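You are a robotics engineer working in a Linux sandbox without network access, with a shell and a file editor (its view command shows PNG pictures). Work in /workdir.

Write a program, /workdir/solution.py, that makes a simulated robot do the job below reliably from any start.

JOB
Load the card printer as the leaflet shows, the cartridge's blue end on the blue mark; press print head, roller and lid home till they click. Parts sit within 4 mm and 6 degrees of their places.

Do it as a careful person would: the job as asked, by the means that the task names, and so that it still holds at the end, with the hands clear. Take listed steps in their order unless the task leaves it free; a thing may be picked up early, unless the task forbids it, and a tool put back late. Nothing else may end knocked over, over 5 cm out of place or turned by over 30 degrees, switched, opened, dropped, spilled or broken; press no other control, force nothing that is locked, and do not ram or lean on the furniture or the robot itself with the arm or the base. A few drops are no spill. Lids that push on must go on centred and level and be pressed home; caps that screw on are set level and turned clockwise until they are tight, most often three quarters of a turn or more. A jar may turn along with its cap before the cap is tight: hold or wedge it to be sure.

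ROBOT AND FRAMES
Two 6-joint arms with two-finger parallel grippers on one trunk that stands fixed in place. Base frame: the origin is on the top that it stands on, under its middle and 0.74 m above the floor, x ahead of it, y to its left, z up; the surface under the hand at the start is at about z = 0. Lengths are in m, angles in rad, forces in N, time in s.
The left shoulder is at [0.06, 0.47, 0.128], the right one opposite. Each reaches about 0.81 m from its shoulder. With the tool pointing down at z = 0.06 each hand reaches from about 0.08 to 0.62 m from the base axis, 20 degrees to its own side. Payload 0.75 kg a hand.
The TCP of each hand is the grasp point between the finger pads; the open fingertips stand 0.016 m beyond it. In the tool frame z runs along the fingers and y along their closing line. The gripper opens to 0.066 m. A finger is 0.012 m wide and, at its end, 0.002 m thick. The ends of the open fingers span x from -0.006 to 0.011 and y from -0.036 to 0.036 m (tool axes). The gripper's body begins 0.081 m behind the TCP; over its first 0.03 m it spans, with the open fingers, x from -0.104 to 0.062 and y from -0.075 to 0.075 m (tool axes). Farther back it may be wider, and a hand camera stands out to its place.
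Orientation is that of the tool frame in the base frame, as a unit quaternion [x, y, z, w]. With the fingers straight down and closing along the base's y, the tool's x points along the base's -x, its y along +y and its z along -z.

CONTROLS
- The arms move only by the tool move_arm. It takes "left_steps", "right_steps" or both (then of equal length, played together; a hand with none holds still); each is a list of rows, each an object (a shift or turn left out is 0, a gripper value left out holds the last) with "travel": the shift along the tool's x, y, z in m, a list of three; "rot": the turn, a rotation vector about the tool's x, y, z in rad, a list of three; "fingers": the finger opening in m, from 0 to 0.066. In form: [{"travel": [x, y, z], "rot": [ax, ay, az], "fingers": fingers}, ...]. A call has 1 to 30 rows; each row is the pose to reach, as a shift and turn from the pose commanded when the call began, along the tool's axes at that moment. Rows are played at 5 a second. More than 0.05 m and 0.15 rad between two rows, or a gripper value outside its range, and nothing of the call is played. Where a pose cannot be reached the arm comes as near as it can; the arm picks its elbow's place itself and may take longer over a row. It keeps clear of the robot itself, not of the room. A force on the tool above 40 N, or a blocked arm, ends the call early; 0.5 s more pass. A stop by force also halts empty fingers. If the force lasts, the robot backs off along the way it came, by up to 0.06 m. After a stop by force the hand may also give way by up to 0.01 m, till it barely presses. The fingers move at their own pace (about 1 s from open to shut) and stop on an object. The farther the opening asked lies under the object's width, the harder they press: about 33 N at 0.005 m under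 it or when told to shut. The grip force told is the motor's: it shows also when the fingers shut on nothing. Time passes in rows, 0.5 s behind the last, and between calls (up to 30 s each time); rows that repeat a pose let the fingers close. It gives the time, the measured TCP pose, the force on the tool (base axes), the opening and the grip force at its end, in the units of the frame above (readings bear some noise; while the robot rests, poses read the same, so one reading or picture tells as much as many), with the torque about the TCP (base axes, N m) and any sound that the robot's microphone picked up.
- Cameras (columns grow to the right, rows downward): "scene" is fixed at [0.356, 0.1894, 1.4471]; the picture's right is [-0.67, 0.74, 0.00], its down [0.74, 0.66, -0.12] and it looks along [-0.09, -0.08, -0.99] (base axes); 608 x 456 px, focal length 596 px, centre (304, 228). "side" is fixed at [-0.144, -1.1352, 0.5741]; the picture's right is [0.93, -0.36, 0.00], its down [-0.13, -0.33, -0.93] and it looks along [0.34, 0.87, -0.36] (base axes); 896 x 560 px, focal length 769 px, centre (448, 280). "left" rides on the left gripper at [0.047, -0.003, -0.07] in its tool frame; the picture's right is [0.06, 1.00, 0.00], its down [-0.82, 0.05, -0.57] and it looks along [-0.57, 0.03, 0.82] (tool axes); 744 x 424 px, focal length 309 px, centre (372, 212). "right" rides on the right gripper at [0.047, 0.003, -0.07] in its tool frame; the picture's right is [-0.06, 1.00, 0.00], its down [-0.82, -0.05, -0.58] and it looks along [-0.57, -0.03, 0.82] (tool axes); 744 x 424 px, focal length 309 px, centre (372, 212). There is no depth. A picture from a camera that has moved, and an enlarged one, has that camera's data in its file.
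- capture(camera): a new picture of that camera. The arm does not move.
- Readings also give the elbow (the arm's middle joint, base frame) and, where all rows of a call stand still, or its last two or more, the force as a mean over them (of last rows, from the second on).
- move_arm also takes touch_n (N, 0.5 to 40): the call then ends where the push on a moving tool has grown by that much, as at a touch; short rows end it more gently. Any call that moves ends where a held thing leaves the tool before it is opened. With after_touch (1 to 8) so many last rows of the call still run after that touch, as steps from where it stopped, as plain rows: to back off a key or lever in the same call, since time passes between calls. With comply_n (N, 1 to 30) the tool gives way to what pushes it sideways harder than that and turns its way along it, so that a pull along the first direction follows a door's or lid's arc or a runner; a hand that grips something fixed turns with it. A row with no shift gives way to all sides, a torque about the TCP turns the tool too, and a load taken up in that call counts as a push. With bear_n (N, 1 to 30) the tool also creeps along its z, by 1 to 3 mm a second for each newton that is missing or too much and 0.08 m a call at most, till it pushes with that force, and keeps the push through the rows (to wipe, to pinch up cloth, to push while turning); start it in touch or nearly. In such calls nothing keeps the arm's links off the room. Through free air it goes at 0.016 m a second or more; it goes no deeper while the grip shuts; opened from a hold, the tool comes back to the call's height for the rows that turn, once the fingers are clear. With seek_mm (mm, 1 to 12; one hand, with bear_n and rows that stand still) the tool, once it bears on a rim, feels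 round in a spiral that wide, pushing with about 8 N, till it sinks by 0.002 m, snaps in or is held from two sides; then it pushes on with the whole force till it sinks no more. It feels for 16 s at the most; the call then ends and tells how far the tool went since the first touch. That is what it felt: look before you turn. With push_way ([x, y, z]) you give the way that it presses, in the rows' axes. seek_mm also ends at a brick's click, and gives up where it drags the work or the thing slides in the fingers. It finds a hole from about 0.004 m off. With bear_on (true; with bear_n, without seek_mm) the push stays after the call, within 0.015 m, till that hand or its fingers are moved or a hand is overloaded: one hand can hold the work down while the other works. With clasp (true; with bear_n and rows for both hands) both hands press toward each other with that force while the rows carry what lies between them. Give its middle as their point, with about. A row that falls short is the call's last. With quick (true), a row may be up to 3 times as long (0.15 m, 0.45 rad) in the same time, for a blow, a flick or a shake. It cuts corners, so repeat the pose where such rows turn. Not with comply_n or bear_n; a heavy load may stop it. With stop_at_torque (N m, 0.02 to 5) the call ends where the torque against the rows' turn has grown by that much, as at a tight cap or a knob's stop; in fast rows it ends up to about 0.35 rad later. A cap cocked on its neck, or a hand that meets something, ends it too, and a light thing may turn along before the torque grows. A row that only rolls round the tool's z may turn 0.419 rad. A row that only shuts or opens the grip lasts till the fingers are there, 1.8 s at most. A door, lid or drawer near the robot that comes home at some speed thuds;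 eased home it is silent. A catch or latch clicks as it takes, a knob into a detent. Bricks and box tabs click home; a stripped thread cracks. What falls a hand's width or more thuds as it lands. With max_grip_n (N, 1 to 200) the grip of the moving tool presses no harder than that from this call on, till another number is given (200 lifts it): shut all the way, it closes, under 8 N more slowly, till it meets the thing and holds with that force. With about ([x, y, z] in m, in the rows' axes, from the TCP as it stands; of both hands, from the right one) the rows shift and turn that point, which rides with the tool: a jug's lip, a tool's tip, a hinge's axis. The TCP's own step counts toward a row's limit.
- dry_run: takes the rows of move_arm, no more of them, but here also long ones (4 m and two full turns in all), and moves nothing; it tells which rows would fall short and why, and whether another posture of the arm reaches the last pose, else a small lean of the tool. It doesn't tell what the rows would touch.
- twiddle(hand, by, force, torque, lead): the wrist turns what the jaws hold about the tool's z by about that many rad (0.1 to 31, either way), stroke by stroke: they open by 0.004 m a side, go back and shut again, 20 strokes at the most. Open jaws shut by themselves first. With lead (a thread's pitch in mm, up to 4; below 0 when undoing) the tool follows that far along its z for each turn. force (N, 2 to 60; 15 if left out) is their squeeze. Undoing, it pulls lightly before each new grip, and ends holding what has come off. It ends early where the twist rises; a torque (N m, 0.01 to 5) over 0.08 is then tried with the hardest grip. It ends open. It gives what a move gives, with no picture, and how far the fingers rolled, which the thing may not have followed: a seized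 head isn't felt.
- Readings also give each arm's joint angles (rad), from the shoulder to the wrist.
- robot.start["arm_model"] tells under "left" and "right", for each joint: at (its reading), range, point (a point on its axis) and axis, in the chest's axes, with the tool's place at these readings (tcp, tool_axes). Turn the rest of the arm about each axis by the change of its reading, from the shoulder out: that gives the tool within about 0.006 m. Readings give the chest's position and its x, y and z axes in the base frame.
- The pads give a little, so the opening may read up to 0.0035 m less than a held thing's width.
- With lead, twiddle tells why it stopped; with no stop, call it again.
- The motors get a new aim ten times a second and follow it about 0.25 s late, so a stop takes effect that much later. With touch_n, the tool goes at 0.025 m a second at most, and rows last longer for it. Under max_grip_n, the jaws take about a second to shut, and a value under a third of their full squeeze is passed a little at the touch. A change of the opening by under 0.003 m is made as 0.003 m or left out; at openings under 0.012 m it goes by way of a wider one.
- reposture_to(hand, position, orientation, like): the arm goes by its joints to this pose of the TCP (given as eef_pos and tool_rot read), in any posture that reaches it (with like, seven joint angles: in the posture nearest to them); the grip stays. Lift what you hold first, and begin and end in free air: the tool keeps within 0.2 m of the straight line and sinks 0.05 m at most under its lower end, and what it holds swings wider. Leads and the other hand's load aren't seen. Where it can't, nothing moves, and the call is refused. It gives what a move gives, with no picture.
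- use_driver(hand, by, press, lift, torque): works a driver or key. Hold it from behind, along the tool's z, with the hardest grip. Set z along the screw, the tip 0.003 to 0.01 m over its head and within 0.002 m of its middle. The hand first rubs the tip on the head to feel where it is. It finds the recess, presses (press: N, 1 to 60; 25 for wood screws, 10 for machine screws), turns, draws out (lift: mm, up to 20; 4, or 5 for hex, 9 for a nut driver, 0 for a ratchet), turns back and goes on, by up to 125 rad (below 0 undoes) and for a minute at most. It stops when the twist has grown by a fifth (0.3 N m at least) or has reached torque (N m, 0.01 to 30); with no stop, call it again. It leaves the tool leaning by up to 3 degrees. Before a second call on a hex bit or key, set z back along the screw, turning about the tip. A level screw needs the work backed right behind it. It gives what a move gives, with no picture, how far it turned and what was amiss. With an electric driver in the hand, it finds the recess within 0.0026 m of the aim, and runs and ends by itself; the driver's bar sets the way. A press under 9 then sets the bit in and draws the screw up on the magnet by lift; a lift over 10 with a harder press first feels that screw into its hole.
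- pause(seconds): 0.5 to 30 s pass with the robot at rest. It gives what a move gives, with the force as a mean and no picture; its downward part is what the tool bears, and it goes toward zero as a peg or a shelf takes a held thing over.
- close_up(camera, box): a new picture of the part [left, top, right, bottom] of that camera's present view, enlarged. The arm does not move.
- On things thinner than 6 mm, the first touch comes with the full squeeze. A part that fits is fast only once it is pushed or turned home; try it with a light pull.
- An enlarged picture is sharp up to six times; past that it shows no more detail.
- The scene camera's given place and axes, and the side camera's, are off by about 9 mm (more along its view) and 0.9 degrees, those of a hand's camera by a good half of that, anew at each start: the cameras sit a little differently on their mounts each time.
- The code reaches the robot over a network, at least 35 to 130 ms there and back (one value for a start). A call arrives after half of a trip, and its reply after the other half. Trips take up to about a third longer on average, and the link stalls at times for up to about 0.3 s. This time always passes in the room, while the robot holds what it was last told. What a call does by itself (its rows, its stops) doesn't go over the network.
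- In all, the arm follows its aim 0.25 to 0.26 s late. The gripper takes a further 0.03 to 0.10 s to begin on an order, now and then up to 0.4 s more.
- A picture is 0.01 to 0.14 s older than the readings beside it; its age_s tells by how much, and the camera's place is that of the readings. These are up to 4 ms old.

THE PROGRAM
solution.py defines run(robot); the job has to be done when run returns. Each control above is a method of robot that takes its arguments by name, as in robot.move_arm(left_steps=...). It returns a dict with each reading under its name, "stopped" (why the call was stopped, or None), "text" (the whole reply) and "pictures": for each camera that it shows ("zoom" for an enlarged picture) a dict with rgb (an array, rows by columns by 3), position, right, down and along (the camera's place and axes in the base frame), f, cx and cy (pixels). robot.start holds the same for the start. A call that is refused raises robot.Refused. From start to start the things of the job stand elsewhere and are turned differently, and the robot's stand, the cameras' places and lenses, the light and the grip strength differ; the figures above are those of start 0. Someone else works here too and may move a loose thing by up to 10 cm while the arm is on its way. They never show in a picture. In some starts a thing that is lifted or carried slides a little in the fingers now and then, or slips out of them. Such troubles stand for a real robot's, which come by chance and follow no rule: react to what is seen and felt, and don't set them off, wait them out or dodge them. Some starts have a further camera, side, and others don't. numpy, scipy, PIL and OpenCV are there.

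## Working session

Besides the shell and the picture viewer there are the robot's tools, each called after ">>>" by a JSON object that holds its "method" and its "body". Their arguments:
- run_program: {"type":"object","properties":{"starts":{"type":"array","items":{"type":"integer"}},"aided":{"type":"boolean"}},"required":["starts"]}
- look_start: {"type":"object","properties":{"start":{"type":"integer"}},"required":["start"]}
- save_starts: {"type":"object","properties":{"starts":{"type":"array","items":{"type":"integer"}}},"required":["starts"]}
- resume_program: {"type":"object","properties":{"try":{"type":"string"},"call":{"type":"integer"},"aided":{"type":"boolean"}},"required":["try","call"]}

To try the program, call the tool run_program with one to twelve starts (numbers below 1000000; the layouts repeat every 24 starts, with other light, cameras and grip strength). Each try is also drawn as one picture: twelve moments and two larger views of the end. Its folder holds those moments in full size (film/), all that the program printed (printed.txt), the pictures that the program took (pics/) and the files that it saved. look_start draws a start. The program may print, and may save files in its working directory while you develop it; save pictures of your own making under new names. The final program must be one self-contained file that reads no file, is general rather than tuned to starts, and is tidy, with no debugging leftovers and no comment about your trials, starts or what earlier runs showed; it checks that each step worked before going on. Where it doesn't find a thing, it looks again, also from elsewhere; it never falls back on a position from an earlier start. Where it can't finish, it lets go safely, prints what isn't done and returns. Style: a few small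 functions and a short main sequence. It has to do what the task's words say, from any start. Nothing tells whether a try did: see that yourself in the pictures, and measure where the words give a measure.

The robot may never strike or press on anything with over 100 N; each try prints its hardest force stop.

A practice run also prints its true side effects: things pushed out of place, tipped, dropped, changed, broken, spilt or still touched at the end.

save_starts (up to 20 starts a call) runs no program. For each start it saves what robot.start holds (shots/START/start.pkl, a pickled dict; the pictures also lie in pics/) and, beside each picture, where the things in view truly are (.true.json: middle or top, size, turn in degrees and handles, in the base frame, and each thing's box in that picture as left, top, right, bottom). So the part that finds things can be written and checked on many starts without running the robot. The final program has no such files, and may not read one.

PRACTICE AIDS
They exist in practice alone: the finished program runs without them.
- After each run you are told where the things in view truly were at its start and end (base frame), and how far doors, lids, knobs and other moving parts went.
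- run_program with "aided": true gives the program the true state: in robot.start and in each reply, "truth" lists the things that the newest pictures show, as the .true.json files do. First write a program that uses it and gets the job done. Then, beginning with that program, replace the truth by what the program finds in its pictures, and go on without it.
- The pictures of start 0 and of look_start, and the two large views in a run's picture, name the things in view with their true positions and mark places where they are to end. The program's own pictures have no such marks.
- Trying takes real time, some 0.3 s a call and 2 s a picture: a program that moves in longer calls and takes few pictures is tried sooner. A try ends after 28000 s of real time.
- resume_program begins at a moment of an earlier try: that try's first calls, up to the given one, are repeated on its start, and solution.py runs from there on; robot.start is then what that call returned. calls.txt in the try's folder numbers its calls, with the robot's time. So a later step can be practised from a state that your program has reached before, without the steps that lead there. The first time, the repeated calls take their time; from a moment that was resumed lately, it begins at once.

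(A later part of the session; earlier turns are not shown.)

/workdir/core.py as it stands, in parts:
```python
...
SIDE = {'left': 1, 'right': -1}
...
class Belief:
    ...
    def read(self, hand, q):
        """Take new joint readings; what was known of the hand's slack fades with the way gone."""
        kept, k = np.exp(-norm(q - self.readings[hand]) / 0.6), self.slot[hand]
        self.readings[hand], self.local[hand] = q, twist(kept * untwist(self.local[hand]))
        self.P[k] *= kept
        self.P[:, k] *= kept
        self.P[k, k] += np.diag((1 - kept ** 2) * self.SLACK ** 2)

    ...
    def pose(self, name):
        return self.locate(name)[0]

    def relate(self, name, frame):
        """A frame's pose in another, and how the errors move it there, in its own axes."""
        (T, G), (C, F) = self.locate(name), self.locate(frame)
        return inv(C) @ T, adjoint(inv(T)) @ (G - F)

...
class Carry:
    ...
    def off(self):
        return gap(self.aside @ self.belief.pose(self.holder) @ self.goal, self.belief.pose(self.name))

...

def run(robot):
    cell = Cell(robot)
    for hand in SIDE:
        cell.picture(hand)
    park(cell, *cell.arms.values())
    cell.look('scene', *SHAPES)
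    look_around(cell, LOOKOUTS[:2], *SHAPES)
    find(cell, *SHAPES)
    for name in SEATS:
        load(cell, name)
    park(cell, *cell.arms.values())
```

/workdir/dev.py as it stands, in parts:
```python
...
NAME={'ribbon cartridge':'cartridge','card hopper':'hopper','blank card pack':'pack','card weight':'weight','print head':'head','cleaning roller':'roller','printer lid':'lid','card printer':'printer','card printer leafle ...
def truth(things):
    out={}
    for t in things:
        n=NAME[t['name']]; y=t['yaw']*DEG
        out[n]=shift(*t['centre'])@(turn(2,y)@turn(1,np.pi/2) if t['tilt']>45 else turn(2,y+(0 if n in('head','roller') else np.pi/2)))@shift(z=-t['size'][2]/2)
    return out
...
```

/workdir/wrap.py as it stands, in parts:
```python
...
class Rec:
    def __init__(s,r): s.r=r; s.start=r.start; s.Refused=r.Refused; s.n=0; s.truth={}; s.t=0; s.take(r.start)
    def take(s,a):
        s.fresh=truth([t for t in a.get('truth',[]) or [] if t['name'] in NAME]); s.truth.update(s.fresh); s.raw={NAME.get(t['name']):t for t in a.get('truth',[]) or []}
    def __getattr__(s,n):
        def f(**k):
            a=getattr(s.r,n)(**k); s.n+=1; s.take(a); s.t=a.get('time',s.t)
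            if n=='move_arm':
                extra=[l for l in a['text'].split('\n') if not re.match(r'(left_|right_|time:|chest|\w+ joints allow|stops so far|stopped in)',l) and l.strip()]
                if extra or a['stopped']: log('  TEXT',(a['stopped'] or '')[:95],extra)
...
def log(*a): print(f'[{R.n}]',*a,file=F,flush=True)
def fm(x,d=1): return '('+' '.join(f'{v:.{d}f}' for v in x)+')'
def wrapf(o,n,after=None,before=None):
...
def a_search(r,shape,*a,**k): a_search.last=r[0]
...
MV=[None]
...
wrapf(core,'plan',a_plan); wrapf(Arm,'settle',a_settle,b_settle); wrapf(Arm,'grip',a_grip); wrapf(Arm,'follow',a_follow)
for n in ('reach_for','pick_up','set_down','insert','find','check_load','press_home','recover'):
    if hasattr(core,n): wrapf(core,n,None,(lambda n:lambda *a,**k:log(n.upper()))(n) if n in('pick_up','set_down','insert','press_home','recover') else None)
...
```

```bash
cd /workdir; cat src/c_vision.py src/d_belief.py src/e_arm.py
```

```text
# ---------------------------------------------------------------- finding things in pictures

def table_colour(rgb, fallback):
    r, g, b = pixels = rgb[::3, ::3].reshape(-1, 3).T.astype(float)
    green = (g > 1.035 * r) & (g < 1.3 * r) & (g > 1.1 * b) & (g < 1.4 * b) & (g > 70) & (g < 245)
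    return np.median(pixels[:, green], axis=1) if green.mean() > 0.06 else fallback


class View:
    """One picture of the named camera, made ready for matching. `free` marks what nothing hides."""

    def __init__(self, camera, rgb, f, centre, table, free=None):
        self.camera, self.rgb, self.f, self.centre, self.table = camera, rgb, f, np.array(centre), table
        self.free = np.ones(rgb.shape[:2], np.uint8) if free is None else free
        smooth = cv2.GaussianBlur(rgb.astype(np.float32), (0, 0), 0.7)
        self.tone = np.sqrt(smooth / 255 + 0.02)
        gains = np.array([0.87, 1, 0.89]) * table[1] / table
        glare = (smooth.max(2) > 232) & (smooth.min(2) > np.clip(1.2 * table[2], 195, 235))
        r, g, b = np.log(np.where(glare[..., None], 255, smooth * gains) + 10).transpose(2, 0, 1)
        cues = (r - g, g - b, (r + g + b) / 3 - np.log(0.92 * table[1] + 10))
        self.colours = np.ones((BEHIND + 1,) + g.shape, np.float32)
        for layer, bounds in zip(self.colours, COLOURS.values()):
            for cue, (low, high), soft in zip(cues, bounds, (0.07, 0.07, 0.25)):
                layer *= np.clip(0.7 + np.minimum(cue - low, high - cue) / soft, 0, 1)
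        self.smaller = {}

    def pixels(self, points):
        return self.centre + self.f * points[..., :2] / np.maximum(points[..., 2:], 1e-3)

    def rays(self, uv):
        return np.concatenate([(uv - self.centre) / self.f, np.ones_like(uv[..., :1])], -1)

    def at(self, uv):
        h, w = self.free.shape
        return np.round(uv[..., 1]).astype(int).clip(0, h - 1), np.round(uv[..., 0]).astype(int).clip(0, w - 1)

    def shows(self, uv, hidden_too=False):
        inside = (uv > 2).all(-1) & (uv < np.array(self.free.shape[::-1]) - 3).all(-1)
        return inside & (hidden_too | (self.free[self.at(uv)] > 0))

    def blank(self, points, grow=3):
        """Mark the outline of these points (camera frame) as hidden."""
        ahead, behind = points[points[:, 2] > 0.005], points[points[:, 2] <= 0.005]
        if len(ahead) == 0:
            return
        cuts = [a + (b - a) * (a[2] - 0.005) / (a[2] - b[2]) for a in ahead for b in behind]
        hull = cv2.convexHull(self.pixels(np.array([*ahead, *cuts])).clip(-30000, 30000).astype(np.int32))
        cv2.fillConvexPoly(self.free, hull, 0)
        cv2.polylines(self.free, [hull], True, 0, 2 * grow)

    def shrunk(self, k):
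        """This view at 1/k of its size, with a map of edges for each of eight directions."""
        if k not in self.smaller:
            h, w = np.array(self.free.shape) // k
            rgb, free = (cv2.resize(a[:h * k, :w * k], (w, h), interpolation=cv2.INTER_AREA)
                         for a in (self.rgb, self.free))
            small = View(self.camera, rgb, self.f / k, (self.centre + 0.5) / k - 0.5, self.table, free)
            gx, gy = cv2.Sobel(small.tone, -1, 1, 0) / 4, cv2.Sobel(small.tone, -1, 0, 1) / 4
            slopes = [norm(gx * np.cos(a) + gy * np.sin(a), axis=2) for a in np.arange(8) * np.pi / 8]
            clear = [(slopes[i] - slopes[i - 4] - 0.01).clip(0).astype(np.float32) for i in range(8)]
            small.edges = [cv2.GaussianBlur(cv2.dilate(g / (g + 0.04), np.ones((3, 3))), (0, 0), 0.8) for g in clear]
            self.smaller[k] = small
        return self.smaller[k]


def seen_edges(shape, view, M, others=(), whole=False):
    """The shape's edge points that show at pose M (camera frame): points, pixels, normals, weights."""
    eye = inv(M)[:3, 3]
    points, sharp, along, weight = shape.outline(eye)
    ahead = apply(M, points)
    uv = view.pixels(ahead)
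    k = np.flatnonzero((weight > 0) & (ahead[:, 2] > 0.02) & (whole | view.shows(uv)))
    k = k[shape.cast(eye, sharp[k], -0.25 * MM)[0] > 1]
    for other, B in others:
        k = k[other.cast(inv(B)[:3, 3], apply(inv(B), ahead[k]), MM)[0] > 1]
    step = unit(view.pixels(apply(M, points[k] + along[k] * MM)) - uv[k])
    return points[k], uv[k], step[:, ::-1] * [-1, 1], weight[k]


def tints_at(shape, view, M, uv):
    return shape.cast(inv(M)[:3, 3], apply(inv(M), view.rays(uv)))[1]


def edge_candidates(shape, view, M, uv, normal, reach):
    """Across each edge point: the offsets (pixels) of the likeliest edges in the picture, and how likely they are."""
    steps = np.arange(-reach - 2, reach + 3)
    line = uv[:, None] + steps[:, None] * normal[:, None]
    beside = normal[:, None, ::-1] * [2, -2]
    tone = sum(cv2.remap(view.tone, (line + k * beside).astype(np.float32), None, cv2.INTER_LINEAR,
                         borderMode=cv2.BORDER_REPLICATE) for k in (-1, 0, 1)) / 3
    slope = norm(tone[:, 2:] - tone[:, :-2], axis=2)
    before, here, after = slope[:, :-2], slope[:, 1:-1], slope[:, 2:]
    peak = (here >= before) & (here > after)
    offsets = steps[2:-2] + peak * 0.5 * (after - before) / np.maximum(2 * here - before - after, 1e-6)
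    a, b = (tints_at(shape, view, M, uv + k * normal)[:, None] for k in (-2, 2))
    rows, columns = view.at(line)
    like_a, like_b = view.colours[a, rows, columns], view.colours[b, rows, columns]
    side_a = np.where((a >= ANY) & (b < ANY), 1 - 0.8 * like_b[:, :-4], like_a[:, :-4])
    side_b = np.where((b >= ANY) & (a < ANY), 1 - 0.8 * like_a[:, 4:], like_b[:, 4:])
    likely = peak * ((here - 0.012) / (here + 0.03)).clip(0) * (0.35 + 0.65 * side_a) * (0.35 + 0.65 * side_b)
    best = np.argsort(-likely, axis=1)[:, :5]
    return np.take_along_axis(offsets, best, 1), np.take_along_axis(likely, best, 1), np.where(a == b, 0.5, 1)[:, 0]


def fit(shape, view, M, prior, doubt, others, reaches):
    """Lay the shape's edges on the picture's, from pose M (camera frame); `doubt` is the covariance of the prior pose.

    Gives the pose, a score and the information that the picture holds on the pose.
    """
    stiff, random = inv(doubt), np.random.default_rng(0)
    for reach in reaches:
        points, uv, normal, weight = seen_edges(shape, view, M, others)
        if len(points) < 12:
            return M, 0., 0 * stiff
        offsets, likely, worth = edge_candidates(shape, view, M, uv, normal, reach)
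        weight = weight * worth
        ahead = apply(M, points)
        push = np.c_[normal, -(normal * ahead[:, :2]).sum(1) / ahead[:, 2]] * view.f / ahead[:, 2:] @ M[:3, :3]
        J, away = np.c_[push, np.cross(points, push)], untwist(inv(prior) @ M)
        weight *= min(1, 60 / weight.sum())
        spread = np.linalg.cholesky(inv(J.T @ J / len(J) * 6 / (0.45 * reach) ** 2 + stiff))
        x = random.normal(size=(40 if reach > 3 else 1, 6)) @ spread.T
        x[0] = 0
        for blur in np.r_[np.geomspace(max(0.25 * reach, 0.8), 0.8, 7), 0.8]:
            match = likely * np.exp(-0.5 * ((offsets - (x @ J.T)[..., None]) / blur) ** 2)
            share = weight[:, None] * match / (match.sum(2, keepdims=True) + 0.15) / blur ** 2
            H = (J.T * share.sum(2)[:, None]) @ J + stiff
            x = np.linalg.solve(H, ((share * offsets).sum(2) @ J - stiff @ away)[..., None])[..., 0]
        best = np.argmax(0.5 * np.log(match.sum(2) + 0.15) @ weight - 0.5 * ((x + away) @ stiff * (x + away)).sum(1))
        M = M @ twist(x[best])
    return M, match[best].max(1) @ weight / weight.sum(), H[best] - stiff


def apparent_size(shape, view, M):
    return min(norm(np.diff(shape.bounds(), axis=0)) * view.f / norm(apply(M, shape.bounds().mean(0))), 500)


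def slide(shape, view, M, radius, others=(), behind='table'):
    """Slide the shape's picture at pose M by up to `radius` (m at its distance): the best score and pixel shift."""
    k = max(1, int(apparent_size(shape, view, M) / 70))
    small = view.shrunk(k)
    r = int(min(radius * small.f / max(apply(M, shape.bounds().mean(0))[2], 0.05), 60)) + 1
    _, uv, normal, weight = seen_edges(shape, small, M, others, True)
    near = np.flatnonzero((uv > -r).all(1) & (uv < np.array(small.free.shape[::-1]) + r).all(1))
    uv, normal, weight = (a[near[::1 + len(near) // 300]] for a in (uv, normal, weight))
    if len(uv) < 12:
        return -1., np.zeros(2)
    spots = np.vstack([uv + s * normal for s in (-2.5, 2.5)] + [uv[::2] + s * normal[::2] for s in (-7, 7)])
    tints = tints_at(shape, small, M, spots)
    tints[tints == BEHIND] = TINT[behind]
    bins = np.round(np.arctan2(normal[:, 1], normal[:, 0]) / np.pi * 8).astype(int) % 8
    layers = [(small.edges[b], uv[bins == b], weight[bins == b] / weight.sum(), 0.3) for b in set(bins)]
    groups = set(tints) - {ANY}
    layers += [(small.colours[t], spots[tints == t], np.full((tints == t).sum(), 1 / (tints == t).sum() / len(groups)),
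                0.5 if t == TINT[behind] else 0.25) for t in groups]
    low = np.floor(spots.min(0)).astype(int) - r - 1
    extent = tuple(int(v) for v in np.ceil(spots.max(0)).astype(int) + r + 2 - low)
    window = np.float32([[1, 0, -low[0]], [0, 1, -low[1]]])
    free = cv2.warpAffine(small.free, window, extent) > 0
    total = 0
    for layer, where, share, unseen in layers:
        layer = np.where(free, cv2.warpAffine(layer, window, extent), np.float32(unseen))
        for (u, v), s in zip(np.round(where).astype(int) - low - r, share.astype(np.float32)):
            total = total + s * layer[v:v + 2 * r + 1, u:u + 2 * r + 1]
    v, u = np.unravel_index(total.argmax(), total.shape)
    return total[v, u] / 2, k * np.array([u - r, v - r], float)


def nudged(shape, view, M, doubt, by):
    """The likeliest pose whose picture lies `by` pixels from that of pose M."""
    middle = shape.bounds().mean(0)
    goal = view.pixels(apply(M, middle)) + by
    for _ in range(2):
        here = view.pixels(apply(M, middle))
        J = np.array([view.pixels(apply(M @ twist(x), middle)) - here for x in np.eye(6) * 1e-5]).T * 1e5
        M = M @ twist(doubt @ J.T @ np.linalg.solve(J @ doubt @ J.T + np.eye(2), goal - here))
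    return M


def guesses_around(shape, M, doubt):
    """Poses near M, so spread that one of them looks like the true one but for a shift across the picture."""
    middle, steps = shift(*shape.bounds().mean(0)), np.zeros((4, 6))
    doubt, ahead = adjoint(inv(middle)) @ doubt @ adjoint(inv(middle)).T, (M @ middle)[:3, 3]
    steps[0, :3], steps[1:, 3:] = ahead @ M[:3, :3] / (0.08 * ahead @ ahead), np.eye(3) / (6 * DEG)
    variances, axes = np.linalg.eigh(steps @ doubt @ steps.T)
    grid = itertools.product(*(np.arange(-n, n + 1) for n in (1.5 * np.sqrt(variances)).astype(int)))
    return [M @ middle @ twist(doubt @ steps.T @ axes @ (k / variances)) @ inv(middle)
            for k in grid if np.square(k) @ (1 / variances) < 2.3]


def search(shape, view, guesses, doubt, others=(), behind='table', handicaps=0.):
    """The best match near any of the guessed poses (camera frame): its score, pose and information."""
    lever = adjoint(shift(*-shape.bounds().mean(0)))[:3]
    radius = 2 * np.sqrt(np.linalg.eigvalsh(lever @ doubt @ lever.T)[-1])
    slid = [(*slide(shape, view, M, radius, others, behind), M, handicap)
            for M, handicap in zip(guesses, np.ones(len(guesses)) * handicaps)]
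    best = (0., guesses[0], np.zeros((6, 6)))
    for _, by, M, handicap in sorted(slid, key=lambda item: item[3] - item[0])[:3 + len(slid) // 40]:
        reach = int(np.clip(apparent_size(shape, view, M) / 18, 4, 14))
        M, edges, information = fit(shape, view, nudged(shape, view, M, doubt, by), M, doubt, others, (reach, reach, 4, 3))
        score = 0.5 * edges + 0.5 * slide(shape, view, M, 0, others, behind)[0] - handicap
        if score > best[0]:
            best = (score, M, information)
    return best
# ---------------------------------------------------------------- where everything is

class Belief:
    """A Kalman filter over a tree of frames: the things, the cameras, and the errors of the arms' readings."""

    SLACK, BLUR = spreads(0.7, 0.15), spreads(0.4, 0.2)

    def __init__(self):
        self.parent, self.local, self.slot, self.readings, self.offsets = {}, {}, {}, {}, {}
        self.P = np.zeros((0, 0))

    def put(self, name, parent, local, sigma):
        """Set a frame anew in its parent; `sigma` holds its doubt in the parent's axes."""
        if name not in self.slot:
            self.slot[name], self.P = slice(len(self.P), len(self.P) + 6), np.pad(self.P, (0, 6))
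        k, axes = self.slot[name], np.kron(np.eye(2), local[:3, :3])
        self.parent[name], self.local[name] = parent, local
        self.P[k], self.P[:, k] = 0, 0
        self.P[k, k] = axes.T @ np.diag(np.square(sigma)) @ axes

    def loosen(self, name, sigma, pivot=EYE):
        """Allow for a frame having moved by about `sigma`, in the axes of a pivot that is given in its own."""
        self.P[self.slot[name], self.slot[name]] += adjoint(pivot) * np.square(sigma) @ adjoint(pivot).T

    def add_arm(self, hand, q, camera):
        self.put(hand + ' base', None, EYE, spreads((5, 4, 2), 0.2))
        self.put(hand + ' joints', None, EYE, [0.018, 0.008, 0.01, 0.045, 0.025, 0.035])
        self.put(hand, hand + ' base', EYE, self.SLACK)
        self.put(hand + ' camera', hand, inv(tool_pose(SIDE[hand], q)) @ camera, np.zeros(6))
        self.loosen(hand + ' camera', spreads((3.5, 3.5, 7), 0.5))
        self.readings[hand], self.offsets[hand] = q, np.zeros(6)

    def read(self, hand, q):
        """Take new joint readings; what was known of the hand's slack fades with the way gone."""
        kept, k = np.exp(-norm(q - self.readings[hand]) / 0.6), self.slot[hand]
        self.readings[hand], self.local[hand] = q, twist(kept * untwist(self.local[hand]))
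        self.P[k] *= kept
        self.P[:, k] *= kept
        self.P[k, k] += np.diag((1 - kept ** 2) * self.SLACK ** 2)

    def locate(self, name):
        """A frame's pose in the base frame, and how the errors shift and turn it there."""
        if name is None:
            return EYE, np.zeros((6, len(self.P)))
        T, G = self.locate(self.parent[name])
        if name in SIDE:
            q = self.readings[name] + self.offsets[name]
            G[:, self.slot[name + ' joints']] = adjoint(T) @ jacobian(SIDE[name], q)
            T = T @ tool_pose(SIDE[name], q)
        T = T @ self.local[name]
        G[:, self.slot[name]] = adjoint(T)
        return T, G

    def pose(self, name):
        return self.locate(name)[0]

    def relate(self, name, frame):
        """A frame's pose in another, and how the errors move it there, in its own axes."""
        (T, G), (C, F) = self.locate(name), self.locate(frame)
        return inv(C) @ T, adjoint(inv(T)) @ (G - F)

    def expect(self, name, frame):
        M, J = self.relate(name, frame)
        return M, J @ self.P @ J.T

    def learn(self, name, camera, M, information, blur=1, limit=30):
        """Take in a pose that a camera saw, unless it is too unlikely."""
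        expected, J = self.relate(name, camera)
        news = untwist(inv(expected) @ M)
        blur = np.diag((blur * self.BLUR) ** 2 + (0.05 * np.repeat([norm(news[:3]), norm(news[3:])], 3)) ** 2)
        W = information @ inv(np.eye(6) + (blur + J @ self.P @ J.T) @ information)
        self.surprise = news @ W @ news
        if self.surprise > limit:
            return False
        gain = self.P @ J.T @ W
        self.P = self.P - gain @ J @ self.P
        self.P, change = (self.P + self.P.T) / 2, gain @ news
        for frame, k in self.slot.items():
            self.local[frame] = self.local[frame] @ twist(change[k])
        for hand in SIDE:
            self.offsets[hand] = self.offsets[hand] + change[self.slot[hand + ' joints']]
        return True

    def posture(self, hand, T):
        """The joint readings at which the tool is truly at T."""
        T = inv(self.local[hand + ' base']) @ T @ inv(self.local[hand])
        return joint_angles(SIDE[hand], T) - self.offsets[hand]

    def tool(self, hand, q):
        return self.local[hand + ' base'] @ tool_pose(SIDE[hand], q + self.offsets[hand]) @ self.local[hand]
# ---------------------------------------------------------------- moving a soft arm

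class Trouble(Exception):
    """A step did not work, and can be tried again."""


class Hopeless(Exception):
    """The job cannot go on."""


YIELD = 1 / np.array([72, 255, 235, 65, 72, 12])
FRICTION = MM * np.array([4.5, 11, 7, 2, 1.5, 5.5])
OPEN = 0.066


def read_posture(reply, hand):
    T = shift(*reply[hand + '_eef_pos'])
    T[:3, :3] = Rotation.from_quat(reply[hand + '_tool_rot']).as_matrix()
    return joint_angles(SIDE[hand], T)


def strides(side, a, b, step):
    """Postures from a (left out) to b, at most `step` apart in the tool's place and three times that in rad."""
    for n in itertools.count(1):
        postures = np.linspace(a, b, n + 1)
        poses = [tool_pose(side, q) for q in postures]
        if max(norm(untwist(inv(A) @ B) / [1, 1, 1, 3, 3, 3]) for A, B in zip(poses, poses[1:])) < step:
            return list(postures[1:])


class Arm:
    """Commands joint postures ahead of sag and friction, and learns what its commands still miss by."""

    def __init__(self, robot, belief, hand):
        self.robot, self.belief, self.hand, self.side = robot, belief, hand, SIDE[hand]
        self.q = self.goal = read_posture(robot.start, hand)
        self.width, self.clicked, self.hold = robot.start[hand + '_width'], False, None
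        self.way, self.doubt = np.zeros(6), 9.
        self.aim = self.order(self.q, 0)

    def order(self, q, push):
        """The command that holds posture q while the pads push down with `push` newtons."""
        tool, J = tool_pose(self.side, q), jacobian(self.side, q)
        loads = ((apply(tool, np.array([-0.01, 0, -0.16])), 9.5), ((tool @ PAD)[:3, 3], -push))
        torque = sum(J.T @ np.r_[0, 0, up, np.cross(point, [0, 0, up])] for point, up in loads)
        return q + FRICTION * self.way + YIELD * torque

    def follow(self, postures, push=0., free=True, **options):
        """Go through the postures; `free` says that nothing is touched at the end."""
        orders, start = [self.aim], self.q
        for q, force in zip(postures, np.ones(len(postures)) * push):
            self.way = np.where(abs(q - self.goal) > 0.5 * MM, np.sign(q - self.goal), self.way)
            self.goal = q
            orders += strides(self.side, orders[-1], self.order(q, force), 0.032)
        for i in range(1, len(orders), 26):
            if self.play(orders[i:i + 26], **options):
                self.goal, self.way, self.doubt = self.q, np.zeros(6), 9.
                self.aim = self.order(self.q, 0)
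                raise Trouble(f'the {self.hand} arm was stopped: {self.reply["stopped"]}')
        self.doubt += 0.5 + 2 * norm(self.q - start)
        if free:
            self.doubt /= 1 + self.doubt
            self.aim = self.aim + self.doubt * (self.order(self.q, 0) - self.aim)

    def play(self, orders, fingers=None, **options):
        back = inv(tool_pose(self.side, self.aim))
        steps = [untwist(back @ tool_pose(self.side, q)) for q in orders]
        rows = [{'travel': list(x[:3]), 'rot': list(x[3:])} | ({} if fingers is None else {'fingers': fingers})
                for x in steps]
        self.reply = self.robot.move_arm(**{self.hand + '_steps': rows}, **options)
        self.aim, self.q = orders[-1], read_posture(self.reply, self.hand)
        self.width = self.reply[self.hand + '_width']
        self.clicked |= bool(re.search('heard:.*(snap|click)', self.reply['text']))
        self.belief.read(self.hand, self.q)
        return self.reply['stopped']

    def grip(self, opening, **options):
        before = np.inf
        while abs(self.width - opening) > 1.5 * MM and abs(self.width - before) > 0.3 * MM:
            before = self.width
            self.play([self.aim] * 3, fingers=opening, **options)

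    def line(self, T, step=0.015, **options):
        """Take the tool straight to T."""
        A = self.belief.tool(self.hand, self.goal)
        n = 1 + int(norm(gap(A, T) / [1, 1, 1, 3, 3, 3]) / step)
        self.follow([self.belief.posture(self.hand, between(A, T, min(i / n, 1))) for i in range(1, n + 2)], **options)

    def settle(self, T, tolerance, rise, tries=6):
        """Come down to T with all joints on the move, again and again till the tool rests close enough."""
        for _ in range(tries):
            goal = self.belief.posture(self.hand, T)
            back = self.belief.posture(self.hand, shift(z=rise) @ T) - goal
            run_up = np.where(back < 0, -1, 1) * (0.012 - abs(back)).clip(0)
            self.follow([goal + a * back + b * run_up for a, b in ((1, 1), (1, 1), (0.8, 0.5), (0.6, 0), (0.3, 0), (0, 0), (0, 0))])
            miss = gap(self.belief.tool(self.hand, self.q), T)[:3]
            if norm(miss * [1, 1, 0.5]) < tolerance or miss[2] < -5 * MM:
                break

    def holds(self, thickness):
        return abs(self.width + 0.8 * MM - thickness) < min(3 * MM, 0.45 * thickness)
```

```bash
cd /workdir; cat src/f_look.py src/g_plan.py
```

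```text
# ---------------------------------------------------------------- looking

GOOD, SURE = 0.4, {name: 0.5 for name in SHAPES} | {'printer': 0.43, 'leaflet': 0.66}
RESTING, FALLEN, HELD = spreads((20, 20, 0.2), (0.1, 0.1, 8)), spreads(7, 8), spreads((1.2, 0.4, 1.5), (0.6, 1.3, 0.6))


def camera_pose(picture):
    T = shift(*picture['position'])
    T[:3, :3] = Rotation.from_matrix(np.transpose([picture[k] for k in ('right', 'down', 'along')])).as_matrix()
    return T


def box_corners(shape):
    return corners(*shape.bounds().T / MM)


def rested(name, T, level=0.):
    """Pose T after the thing has come to rest on a top at that level, in its nearest way."""
    rests = [rest @ turn(2, a) for rest, _ in RESTS[name] for a in (0, np.pi)]
    rest = max(rests, key=lambda R: R[2, :3] @ T[2, :3])
    R = T @ inv(rest)
    return shift(T[0, 3], T[1, 3], level) @ turn(2, np.arctan2(R[1, 0] - R[0, 1], R[0, 0] + R[1, 1])) @ rest


class Cell:
    """The robot, and what it knows of the things around it."""

    def __init__(self, robot):
        self.robot, self.belief, self.lost, self.unsighted = robot, Belief(), set(SHAPES), set(SIDE)
        self.tables, self.mounts, self.clicked = collections.defaultdict(lambda: np.array([136., 148, 122])), {}, set()
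        self.belief.put('scene camera', None, camera_pose(robot.start['pictures']['scene']), np.zeros(6))
        self.belief.loosen('scene camera', spreads((7, 7, 14), 0.9))
        for hand in SIDE:
            self.belief.add_arm(hand, read_posture(robot.start, hand), camera_pose(robot.start['pictures'][hand]))
            self.mounts[hand] = self.belief.local[hand + ' camera']
        self.arms = {hand: Arm(robot, self.belief, hand) for hand in SIDE}

    def known(self, *but):
        return [name for name in SHAPES if name in self.belief.slot and name not in but]

    def load_of(self, hand):
        return next((name for name in self.known() if self.belief.parent[name] == hand), None)

    def picture(self, camera, around=None, radius=0.):
        """A new view with the robot itself blanked out; the scene's can be enlarged around a place."""
        if around is None:
            shot = self.robot.capture(camera=camera)['pictures'][camera]
        else:
            whole, point = self.robot.start['pictures'][camera], apply(inv(self.belief.pose('scene camera')), around)
            size, middle = np.array(whole['rgb'].shape[1::-1]), np.array([whole['cx'], whole['cy']])
            half = size * np.clip(radius * whole['f'] / point[2] / size[1], 1 / 12, 0.45)
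            middle = np.clip(middle + whole['f'] * point[:2] / point[2], half, size - half)
            shot = self.robot.close_up(camera=camera, box=[*middle - half, *middle + half])['pictures']['zoom']
        view = View(camera + ' camera', shot['rgb'], shot['f'], (shot['cx'] - 0.5, shot['cy'] - 0.5),
                    table_colour(shot['rgb'], self.tables[camera]))
        self.tables[camera] = view.table
        if camera in SIDE:
            self.belief.read(camera, joint_angles(SIDE[camera], camera_pose(shot) @ inv(self.mounts[camera])))
        if camera in self.unsighted and self.arms[camera].width > 0.06:
            self.sight_fingers(camera, view)
        back = inv(self.belief.pose(view.camera))
        for hand, arm in self.arms.items():
            pieces = arm_pieces(arm.side, self.belief.readings[hand] + self.belief.offsets[hand], arm.width)
            for piece in pieces[:4] if hand == camera else pieces:
                view.blank(apply(back @ self.belief.local[hand + ' base'], piece), int(view.f / 110) + 1)
        return view

    def sight_fingers(self, hand, view):
        """Find from the open fingers how the hand's camera truly sits."""
        M, doubt = self.belief.expect(hand, view.camera)
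        guesses = [shift(z=depth * MM) @ M for depth in range(-24, 25, 4)]
        score, M, information = search(fingers_shape(self.arms[hand].width), view, guesses, 2 * doubt, behind=None)
        if score > 0.56 and self.belief.learn(hand, view.camera, M, information):
            self.unsighted.discard(hand)

    def hiders(self, name, view):
        return [(SHAPES[other], self.belief.relate(other, view.camera)[0]) for other in self.known(name, *self.lost)]

    def shown(self, name, view, M):
        """The share of a thing's edges that the view should show if it is at M."""
        if not view.shows(view.pixels(apply(M, SHAPES[name].edges[::5, :3])), True).any():
            return 0.
        return (seen_edges(SHAPES[name], view, M, self.hiders(name, view))[3].sum()
                / (seen_edges(SHAPES[name], view, M, (), True)[3].sum() + 1))

    def sight(self, name, view):
        """Look for a thing where it is thought to be, and learn from what is seen."""
        shape, (M, doubt) = SHAPES[name], self.belief.expect(name, view.camera)
        doubt = 3 * doubt + np.diag(spreads(0.7, 0.3) ** 2)
        score, M, information = search(shape, view, guesses_around(shape, M, doubt), doubt, self.hiders(name, view),
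                                       'table' if self.belief.pose(name)[2, 3] < 0.05 else None)
        blur = 8 if name == 'leaflet' else 2 if view.camera == 'scene camera' else 1
        return score > (SURE[name] if name in self.lost else GOOD) and self.belief.learn(name, view.camera, M, information, blur)

    def hold(self, name, arm, local):
        arm.hold = local
        self.belief.put(name, arm.hand, local, np.zeros(6))
        self.belief.loosen(name, HELD, inv(local) @ PAD)

    def sight_load(self, name, arm, view):
        """See how a part sits in the fingers; it is taken to have slid or swung only where that fits clearly better."""
        hand, pivot = self.belief.relate(arm.hand, view.camera)[0], adjoint(inv(arm.hold) @ PAD)
        down = (self.belief.pose(arm.hand) @ PAD)[2, :3] * [-MM, 0, -MM]
        slips = list(itertools.product(range(-8, 17, 4), range(-36, 37, 6)))
        guesses = [hand @ PAD @ shift(*mm * down) @ turn(1, degrees * DEG) @ inv(PAD) @ arm.hold for mm, degrees in slips]
        handicaps = [0.03 * any(slip) + 0.003 * abs(slip[0]) + 0.004 * abs(slip[1]) for slip in slips]
        score, M, information = search(SHAPES[name], view, guesses, pivot * HELD ** 2 @ pivot.T, (), None, handicaps)
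        slip = untwist(inv(hand @ PAD) @ M @ inv(arm.hold) @ PAD) * [1, 0, 1, 0, 1, 0]
        if score > GOOD:
            self.hold(name, arm, PAD @ twist(slip * (norm(slip / HELD) > 2.5)) @ inv(PAD) @ arm.hold)
            self.belief.learn(name, view.camera, M, information)
        return score > GOOD

    def spots(self, name, view):
        """Places on the table where the view has most of a thing's key colour, and the place on the printer where it fell."""
        C, size = self.belief.pose(view.camera), SHAPES[name].bounds()[1]
        if KEY_COLOUR[name] is None:
            return np.array(list(itertools.product((0.35, 0.55), (-0.12, 0.12), [0.])))
        grid = np.stack(np.meshgrid(np.arange(0, 0.76, 0.003), np.arange(-0.63, 0.63, 0.003), [0.]), -1)[:, :, 0]
        uv = view.pixels(apply(inv(C), grid + [0, 0, size[2] / 2]))
        clear = View(view.camera, view.rgb[:1, :1], view.f, view.centre, view.table, view.free.copy())
        for shape, M in self.hiders(name, view) + [(None, inv(C))]:
            clear.blank(apply(M, POLE if shape is None else box_corners(shape)), 1)
        amount = view.colours[[TINT[colour] for colour in KEY_COLOUR[name]]].max(0)[view.at(uv)] * clear.shows(uv)
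        amount = cv2.GaussianBlur(amount, (0, 0), size[0] / 0.006)
        peaks = np.argwhere((amount == cv2.dilate(amount, np.ones((15, 15)))) & (amount > 0.1))
        spots = [grid[i, j] for i, j in sorted(peaks, key=lambda p: -amount[tuple(p)])[:3]]
        if name in self.known() and self.belief.pose(name)[2, 3] > 0.05:
            spots.append(np.r_[self.belief.pose(name)[:2, 3], (FLOOR + 4) * MM])
        return spots

    def match(self, name, view, spot):
        """How well a thing that rests near this spot matches the view at best, and its pose for that."""
        shape, back, found = SHAPES[name], inv(self.belief.pose(view.camera)), []
        far = 70 if KEY_COLOUR[name] is None else 400 * shape.bounds()[1, 0] + (25 if spot[2] else 6)
        sigma = spreads((far, far, 4), (6, 6, 8) if spot[2] else (1, 1, 8))
        for rest, rarity in RESTS[name]:
            centred = shift(*-apply(rest, shape.bounds().mean(0))[:2]) @ rest
            angles = range(-30, 31, 10) if name == 'leaflet' else range(0, 360, 10)
            guesses = [back @ shift(*spot) @ turn(2, a * DEG) @ centred for a in angles]
            axes = np.kron(np.eye(2), rest[:3, :3])
            score, M, _ = search(shape, view, guesses, axes.T * sigma ** 2 @ axes, self.hiders(name, view),
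                                 None if spot[2] or name == 'leaflet' else 'table', rarity)
            T = inv(back) @ M
            found.append((score * min(1, 0.3 + self.shown(name, view, M)), T if spot[2] else rested(name, T)))
        return max(found, key=lambda item: item[0])

    def taken(self, name, T):
        """Whether another thing already stands where this one would be."""
        middle = apply(T, SHAPES[name].bounds().mean(0))
        return any((np.diff(np.vstack([SHAPES[other].bounds(), apply(inv(self.belief.pose(other)), middle)])[[0, 2, 1]],
                            axis=0) > 0).all() for other in self.known(name, *self.lost))

    def discover(self, names, view):
        """Look for lost things anywhere in the view; the best match has the first claim on a place."""
        found = []
        for name in names:
            for spot in self.spots(name, view):
                enlarge = view.camera == 'scene camera' and KEY_COLOUR[name]
                close = self.picture('scene', spot, 0.06 + SHAPES[name].bounds().max()) if enlarge else view
                found.append((*self.match(name, close, spot), name, close, spot[2] > 0))
        for score, T, name, close, raised in sorted(found, key=lambda item: -item[0]):
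            if score > SURE[name] and name in self.lost and (raised or not self.taken(name, T)):
                self.belief.put(name, None, T, FALLEN / 2 if raised else RESTING)
                self.lost.discard(name)
                if not self.sight(name, close):
                    self.lost.add(name)

    def look(self, camera, *wanted, around=None, radius=0.):
        """Take a picture, check on all things in it and search it for the wanted ones. Gives those that were seen."""
        view, load, seen = self.picture(camera, around, radius), self.load_of(camera), set()
        if load and self.sight_load(load, self.arms[camera], view):
            seen.add(load)
        for name in self.known(*map(self.load_of, SIDE)):
            share = self.shown(name, view, self.belief.relate(name, view.camera)[0])
            if share > 0.25 and self.sight(name, view):
                seen.add(name)
                self.lost.discard(name)
            elif share > 0.7 and self.belief.parent[name] is None:
                self.lost.add(name)
        missing = self.lost.intersection(wanted)
        for group in (['printer'], ['leaflet'], list(SHAPES)[1:-1]):
            self.discover([name for name in group if name in missing], view)
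        return (seen | missing) - self.lost
# ---------------------------------------------------------------- planning

Grasp = collections.namedtuple('Grasp', 'hand tool thickness opening cost')
Move = collections.namedtuple('Move', 'grasp pick goal last')
Seat = collections.namedtuple('Seat', 'holder pose depth grip clicks')

# The parts in the leaflet's order: what takes each, where, how deep it goes in, the grip it bears, whether it clicks.
SEATS = {
    'head': Seat('printer', shift(0, HEAD_Y * MM, FLOOR * MM) @ turn(2, 90 * DEG), 7.2 * MM, 200, True),
    'roller': Seat('printer', shift(0, ROLLER_Y * MM, FLOOR * MM) @ turn(2, 90 * DEG), 7.2 * MM, 200, True),
    'cartridge': Seat('printer', shift(0, HEAD_Y * MM, FLOOR * MM), 11.4 * MM, 200, False),
    'lid': Seat('printer', shift(0, BAY * MM, 98.5 * MM), 6.5 * MM, 200, True),
    'hopper': Seat('printer', shift(0, TRAY_Y * MM, 60.3 * MM), 11.7 * MM, 22, False),
    'pack': Seat('hopper', shift(z=3 * MM), 53 * MM, 20, False),
    'weight': Seat('hopper', shift(z=33 * MM), 23 * MM, 200, False),
}

# Ways to hold each: the axis that the pads close along, their place and the thickness there (mm), the least and
# the greatest lean about that axis (degrees), and a cost. Each part is the same when turned half round.
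CLOSING = {'x': turn(2, 90 * DEG) @ DOWN, 'y': DOWN, 'z': turn(0, -90 * DEG) @ DOWN}
HOLDS = {
    'head': [('x', (0, 0, 17), 12, 0, 20, 0), ('y', (0, 0, 22), 28, 0, 30, 0.4), ('y', (0, 0, 23.5), 28, 40, 70, 0),
             ('y', (0, 0, 27), 28, 80, 90, 0.6), ('z', (0, 0, 14.5), 29, 70, 110, 0),
             ('z', (0, 27, 7.1), 14.2, 60, 90, 0.6), ('z', (0, -27, 7.1), 14.2, 90, 120, 0.6), ('y', (0, 0, 4.5), 60, 80, 130, 1.5)],
    'roller': [('x', (0, 0, 30), 12, 0, 20, 0), ('y', (0, 0, 31), 28, 0, 60, 0), ('y', (0, 0, 35), 28, 70, 90, 0),
               ('y', (0, 0, 38), 28, 100, 100, 0.3), ('x', (0, 0, 33), 12, 30, 70, 0.3)],
    'cartridge': [('y', (0, 0, 49), 12, 0, 20, 0), ('x', (0, 0, 49), 34, 0, 20, 0), ('y', (0, 0, 52), 12, 30, 60, 0.1),
                  ('x', (0, 0, 52), 34, 30, 50, 0.1)],
    'lid': [('x', (0, 0, 40), 12, 0, 20, 0), ('x', (0, 0, 42), 12, 30, 40, 0)],
    'hopper': [('y', (0, 45.5, 39), 3, -20, 20, 0)],
    'pack': [('x', (0, 0, 17), 54, 0, 0, 0), ('x', (0, 0, 17), 54, 10, 30, 0.3), ('x', (0, 25, 17), 54, 0, 60, 1),
             ('z', (15, 30, 15), 30, 0, 90, 1)],
    'weight': [('x', (0, 0, 19), 12, 0, 30, 0), ('y', (0, 0, 19), 36, 0, 20, 0), ('y', (0, 0, 22), 36, 30, 50, 0.2),
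               ('x', (0, 6, 21), 12, 40, 50, 0.2)],
}
LIFT, BACK = 0.065, shift(z=-0.06)
# In a tight place the hand may come in askew; the part then swings into line with the pads as they close.
SKEWS = [(PAD @ turn(0, roll * DEG) @ turn(2, spin * DEG) @ shift(z=-abs(roll) / 6 * MM) @ inv(PAD), abs(roll) / 6 + abs(spin) / 12)
         for roll in (0, -12, 12) for spin in (0, -20, 20)]
EASE = np.array([0.2, 0.2, 0.6, 0.3, 0.3, 0.3])
TABLE = MM * np.array([[(-2000, -2000, -500), (2000, 2000, 0)]])
FIXTURES = MM * np.array([[(750, -2000, 0), (2000, 2000, 2000)], [(-120, -50, 0), (48, 50, 450)]]
                         + [[(-200, y - across, 0), (60 + ahead, y + across, 20)]
                            for y in (-470, 470) for ahead, across in ((108, 48), (82, 82), (48, 108))])
BULK = {name: shape.boxes for name, shape in SHAPES.items()} | {'leaflet': MM * np.array([[(-153, -213, -200), (153, 213, 3)]])}


def cloud(piece, pitch):
    """Points all through a piece of eight corners."""
    points = piece.reshape(2, 2, 2, 3)
    for axis in range(3):
        a, b = np.moveaxis(points, axis, 0)
        points = np.linspace(a, b, 2 + int(norm(b - a, axis=-1).max() / pitch), axis=axis)
    return points.reshape(-1, 3)


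@functools.cache
def hand_cloud(mm, load):
    """Points of the fingers, the hand, the forearm and a load, each group with the clearance that it should have."""
    return [(np.vstack([cloud(piece, 0.008) for piece in finger_pieces(mm * MM)]), 0.008),
            (np.vstack([cloud(piece, 0.02) for piece in HAND]), 0.018), (cloud(LIMBS[2][1], 0.035), 0.03),
            (cloud(box_corners(SHAPES[load]), 0.02) if load else np.zeros((0, 3)), 0.012)]


def distances(obstacles, points, far=0.06):
    least = np.full(len(points), far)
    for back, boxes in obstacles:
        p = apply(back, points)
        k = np.flatnonzero(((p > boxes.min((0, 1)) - far) & (p < boxes.max((0, 1)) + far)).all(1))
        least[k] = np.minimum(least[k], np.maximum(boxes[:, :1] - p[k], p[k] - boxes[:, 1:]).max(2).min(0))
    return least


def obstacles_but(cell, *names):
    return [(EYE, FIXTURES)] + [(inv(cell.belief.pose(name)), BULK[name]) for name in cell.known(*names)]


def clearance(cell, obstacles, hand, q, width, load=None):
    """How much room the arm has at a posture: 1 is enough, 0 is a touch."""
    belief = cell.belief
    frames = [belief.local[hand + ' base'] @ F for F in links(SIDE[hand], q + belief.offsets[hand])]
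    places = frames[-1], frames[-1], frames[2], frames[-1] @ belief.local.get(load, EYE)
    own = [(inv(frames[i]), piece[None, [0, -1]]) for i, piece in LIMBS[:2]]
    return min(distances(obstacles + own * (F is not frames[2]), apply(F, points)).min(initial=1) / wanted
               for F, (points, wanted) in zip(places, hand_cloud(round(width / MM), load)))


def seat_poses(name):
    """The cartridge has its blue end on the blue mark; the other parts go in either way round."""
    return [SEATS[name].pose @ turn(2, a) for a in ((0,) if name == 'cartridge' else (0, np.pi))]


def grasps_of(name):
    grasps = {}
    for axis, place, thickness, least, most, cost in HOLDS[name]:
        for half, tilt, flip, hand in itertools.product((0, np.pi), range(least, most + 1, 10), (0, np.pi), SIDE):
            pads = turn(2, half) @ shift(*MM * np.array(place)) @ CLOSING[axis] @ turn(1, tilt * DEG) @ turn(2, flip)
            grasps[hand, *pads.round(5).flat] = Grasp(hand, pads @ inv(PAD), thickness * MM, min(OPEN, (thickness + 18) * MM), cost)
    return list(grasps.values())


def stops(T):
    """The tool's poses at a grasp, lifted from it, and drawn back from it."""
    return T, shift(z=LIFT) @ T, T @ BACK


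def lean(T):
    return np.arccos(-T[..., 2, 2].clip(-1, 1))


def strain(cell, hand, T, opening, leeway=0.):
    """The cost of working at each tool pose in T, for being near the joints' limits or the table, or leaning."""
    q = cell.belief.posture(hand, np.array(stops(T)))
    margin = np.minimum(q - LOWEST, HIGHEST - q) / EASE
    lowest = (T[:, 2, :3] @ np.vstack(HAND).T).min(1) + T[:, 2, 3]
    cost = ((1 - margin).clip(0) ** 2).sum(2).T @ [1.5, 0.5, 0.5] + lean(T) ** 2 + 3 * (1 - lowest / 0.02).clip(0) ** 2
    tips = (T[:, 2, :3] @ np.vstack(finger_pieces(opening)).T).min(1) + T[:, 2, 3]
    return np.where((margin.min((0, 2)) > -2 * leeway) & (lowest > 0.008 - 0.1 * leeway) & (tips > 0.001 - 0.1 * leeway), cost, np.inf)


def free_spots(cell, name):
    """Poses on the table at which a part can be put down, and a cost for how cramped or unsteady each is."""
    grid = np.array(list(itertools.product(np.arange(0.13, 0.54, 0.04), np.arange(-0.48, 0.49, 0.04), [0.])))
    room = distances(obstacles_but(cell, name), grid + [0, 0, 0.01], 0.25)
    room = room - norm(SHAPES[name].bounds()[1, :2])
    chosen = []
    for k in np.argsort(-room):
        if room[k] > 0.02 and all(norm(grid[k] - grid[j]) > 0.05 for j in chosen):
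            chosen.append(k)
    spots = [(shift(*grid[k]) @ turn(2, a * DEG) @ rest, 0.01 / min(room[k], 0.1) + 30 * rarity)
             for k in chosen for a in range(0, 360, 30) for rest, rarity in RESTS[name]]
    return [pose for pose, _ in spots], np.array([cost for _, cost in spots])


def resting_place(cell, hand, name, opening):
    """Where the part in this hand is best put down."""
    spots, cramped = free_spots(cell, name)
    tools, obstacles = spots @ inv(cell.belief.local[name]), obstacles_but(cell, name)
    cost = strain(cell, hand, tools, opening) + cramped + 2 * norm(tools[:, :3, 3] - cell.belief.pose(hand)[:3, 3], axis=1)
    for k in np.argsort(cost)[:np.isfinite(cost).sum()]:
        if all(clearance(cell, obstacles, hand, cell.belief.posture(hand, T), opening) > 0.6 for T in stops(tools[k])):
            return spots[k]
    raise Hopeless(f'there is no room for the {name}')


def cheapest_moves(cost, starts, seats):
    """Up to four moves from one of the first poses to a seat, as (pose, grasp) for each pick and each placing."""
    to_go, layers = np.full(len(cost), np.inf), []
    for _ in range(4):
        to_go[:starts], to_go[seats] = np.inf, 0
        placing = cost + to_go[:, None]
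        picking = cost + placing.min(0) + 1.2
        to_go = picking.min(1)
        layers.append((picking, placing))
    chain, pose = [], to_go[:starts].argmin()
    while pose not in seats and np.isfinite(to_go[:starts].min()):
        picking, placing = layers.pop()
        grasp = picking[pose].argmin()
        chain += [(pose, grasp), (pose := placing[:, grasp].argmin(), grasp)]
    return chain


def plan(cell, name, failures):
    """How to take a part, and where to put it next: its seat, or a spot from which that can be reached."""
    seat, grasps, obstacles = SEATS[name], grasps_of(name), obstacles_but(cell, name)
    seats = [cell.belief.pose(seat.holder) @ pose for pose in seat_poses(name)]
    spots, cramped = free_spots(cell, name)
    poses, ends = np.array([cell.belief.pose(name)] * len(SKEWS) + seats + spots), len(SKEWS) + np.arange(len(seats))
    tools = poses[:, None] @ [grasp.tool for grasp in grasps]
    tools[:len(SKEWS)] @= np.array([skew for skew, _ in SKEWS])[:, None]
    cost = np.array([strain(cell, grasp.hand, tools[:, k], grasp.opening) for k, grasp in enumerate(grasps)]).T
    cost += [grasp.cost / 2 + 0.4 * sum(np.allclose(grasp.tool, failed.tool) for failed in failures if failed.hand == grasp.hand)
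             for grasp in grasps]
    cost[ends] = 2 * cost[ends] + (lean(tools[ends]) / (32 * DEG)) ** 4
    cost += np.r_[[extra for _, extra in SKEWS], [0] * len(seats), cramped][:, None]
    checked = set()
    while (chain := cheapest_moves(cost, len(SKEWS), ends)) and not checked.issuperset(chain):
        for pose, k in set(chain) - checked:
            hand, opening = grasps[k].hand, grasps[k].opening
            room = min(clearance(cell, obstacles, hand, cell.belief.posture(hand, T), opening) for T in stops(tools[pose, k]))
            cost[pose, k] += 3 * max(0, 1 - room) ** 2 if room > 0.25 else np.inf
        checked.update(chain)
    if not chain:
        raise Hopeless(f'no hand can move the {name}')
    (start, k), (goal, _) = chain[:2]
    return Move(grasps[k], grasps[k].tool @ SKEWS[start][0], poses[goal], goal in ends)


def travel(cell, arm, T):
    """Take the tool to T, over and round all that is in the way."""
    belief, hand, load = cell.belief, arm.hand, cell.load_of(arm.hand)
    obstacles, shoulder = obstacles_but(cell, load) + [(EYE, TABLE)], np.array([0.06, 0.47 * arm.side])

    def raised(q, height, reach):
        V = belief.tool(hand, q)
        out = V[:2, 3] - shoulder
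        V[:3, 3] = *(shoulder + unit(out) * np.clip(norm(out), 0.2, reach)), max(V[2, 3], height)
        return belief.posture(hand, V).clip(LOWEST, HIGHEST)

    def risk(path):
        postures = [q for a, b in zip(path, path[1:]) for q in strides(arm.side, a, b, 0.03)]
        return sum(0.02 + max(0, 1.8 - clearance(cell, obstacles, hand, q, arm.width, load)) ** 3 for q in postures)

    a, b = arm.goal, belief.posture(hand, T).clip(LOWEST, HIGHEST)
    levels = ((0.13, 0.6), (0.19, 0.56), (0.25, 0.5), (0.3, 0.42), (0.3, 0.3))
    path = min([[a, b]] + [[a, raised(a, *level), raised(b, *level), b] for level in levels], key=risk)
    arm.follow([q for q in path[1:] for _ in range(2)])


def park(cell, *arms):
    for arm in arms:
        T = shift(0.22, 0.5 * arm.side, 0.28) @ DOWN
        if norm(gap(cell.belief.tool(arm.hand, arm.goal), T)[:3]) > 0.03:
            travel(cell, arm, T)
```

```bash
cd /workdir; rm -f BLIND; python3 - <<'E'
s=open('wrap.py').read()
i=s.index("for n in ('reach_for'"); j=s.index("def run(robot)")
s=s[:i]+'''for n in ('reach_for','pick_up','find','recover','fallen'):
    wrapf(core,n,None,(lambda n:lambda *a,**k:log(n.upper()))(n) if n in('pick_up','recover','fallen') else None)
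for n in ('insert','set_down','line_up','sinks_to','press','let_go','check','arrive'):
    wrapf(Carry,n,(lambda n:lambda r,c,*a,**k:log(' ',n,'->',r,'off',fm(c.off()*U)))(n) if n in('sinks_to','press','line_up') else None,(lambda n:lambda *a,**k:log(n.upper()))(n) if n in('insert','set_down','let_go') else None)
def a_fing(r,c,h,v): SC.append(f'FING{a_search.last*100:.0f}'+('' if h not in c.unsighted else '!'))
wrapf(Cell,'sight_fingers',a_fing)
def a_seated(r,c,n):
    if r: log('SEATED',n,f't={R.t}')
wrapf(core,'seated',a_seated)
HELD=[]
def b_load(c,n,arm,v):
    HELD.append(dict(name=n,k=K[0]+1,cam=v.camera,rgb=v.rgb,f=v.f,centre=v.centre,table=v.table,free=v.free,M=c.belief.relate(n,v.camera)[0],local=c.belief.local[n],true=R.raw.get(n),pose=c.belief.pose(n),tool=MV[0].grasp.tool))
def a_load(r,c,n,arm,v): SC.append(f'H:{n[:3]}{"" if r else "!"}{a_search.last*100:.0f}/{getattr(c.belief,"surprise",0):.0f}')
wrapf(Cell,'sight_load',a_load,b_load)
'''+s[j:]
s=s.replace("""        s.fresh=truth([t for t in a.get('truth',[]) or [] if t['name'] in NAME]); s.truth.update(s.fresh);""","""        s.fresh=truth([t for t in a.get('truth',[]) or [] if t['name'] in NAME])
        for n,T in s.fresh.items():
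            d=norm(T[:3,3]-s.truth[n][:3,3]) if n in s.truth else 0
            if d>.004 and C and n in C.belief.parent and C.belief.parent[n] not in SIDE and s.wasfree.get(n): log('  MOVED',n,f'{d*1e3:.0f} mm')
            s.wasfree[n]=not(C and C.belief.parent.get(n) in SIDE)
        s.truth.update(s.fresh);""").replace("s.truth={};","s.truth={}; s.wasfree={};")
open('wrap.py','w').write(s)
E
grep -n "RESTS" *.py | grep -v core.py; python3 -c "import wrap"; grep -h "grip 0" runs/01[67]_start*/trace.txt | awk '{print $5}' | sort -n | uniq -c | tr '\n' ';'
```

```text
t5.py:7:            y=np.arctan2(T[1,0],T[0,0]); T=shift(*T[:2,3])@turn(2,y)@shift(-.022)@RESTS['leaflet'][0][0]
t8.py:16:            T=s.TR['leaflet']; s.TR['leaflet']=shift(*T[:2,3])@turn(2,np.arctan2(T[1,0],T[0,0]))@shift(-.022)@RESTS['leaflet'][0]
      2 2.2;      3 2.3;      2 2.4;      1 10.9;      4 11.2;      4 11.3;      5 11.4;      3 11.5;      1 25.6;      2 26.7;      3 26.8;     14 26.9;      1 27.0;      5 27.1;      5 27.2;      1 27.6;      1 27.7;      1 33.1;      1 33.2;      2 33.3;      2 33.4;      2 35.2;      5 35.5;      1 48.2;      2 53.6;      9 53.8;      2 56.1;      1 56.4;      3 56.8;
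```

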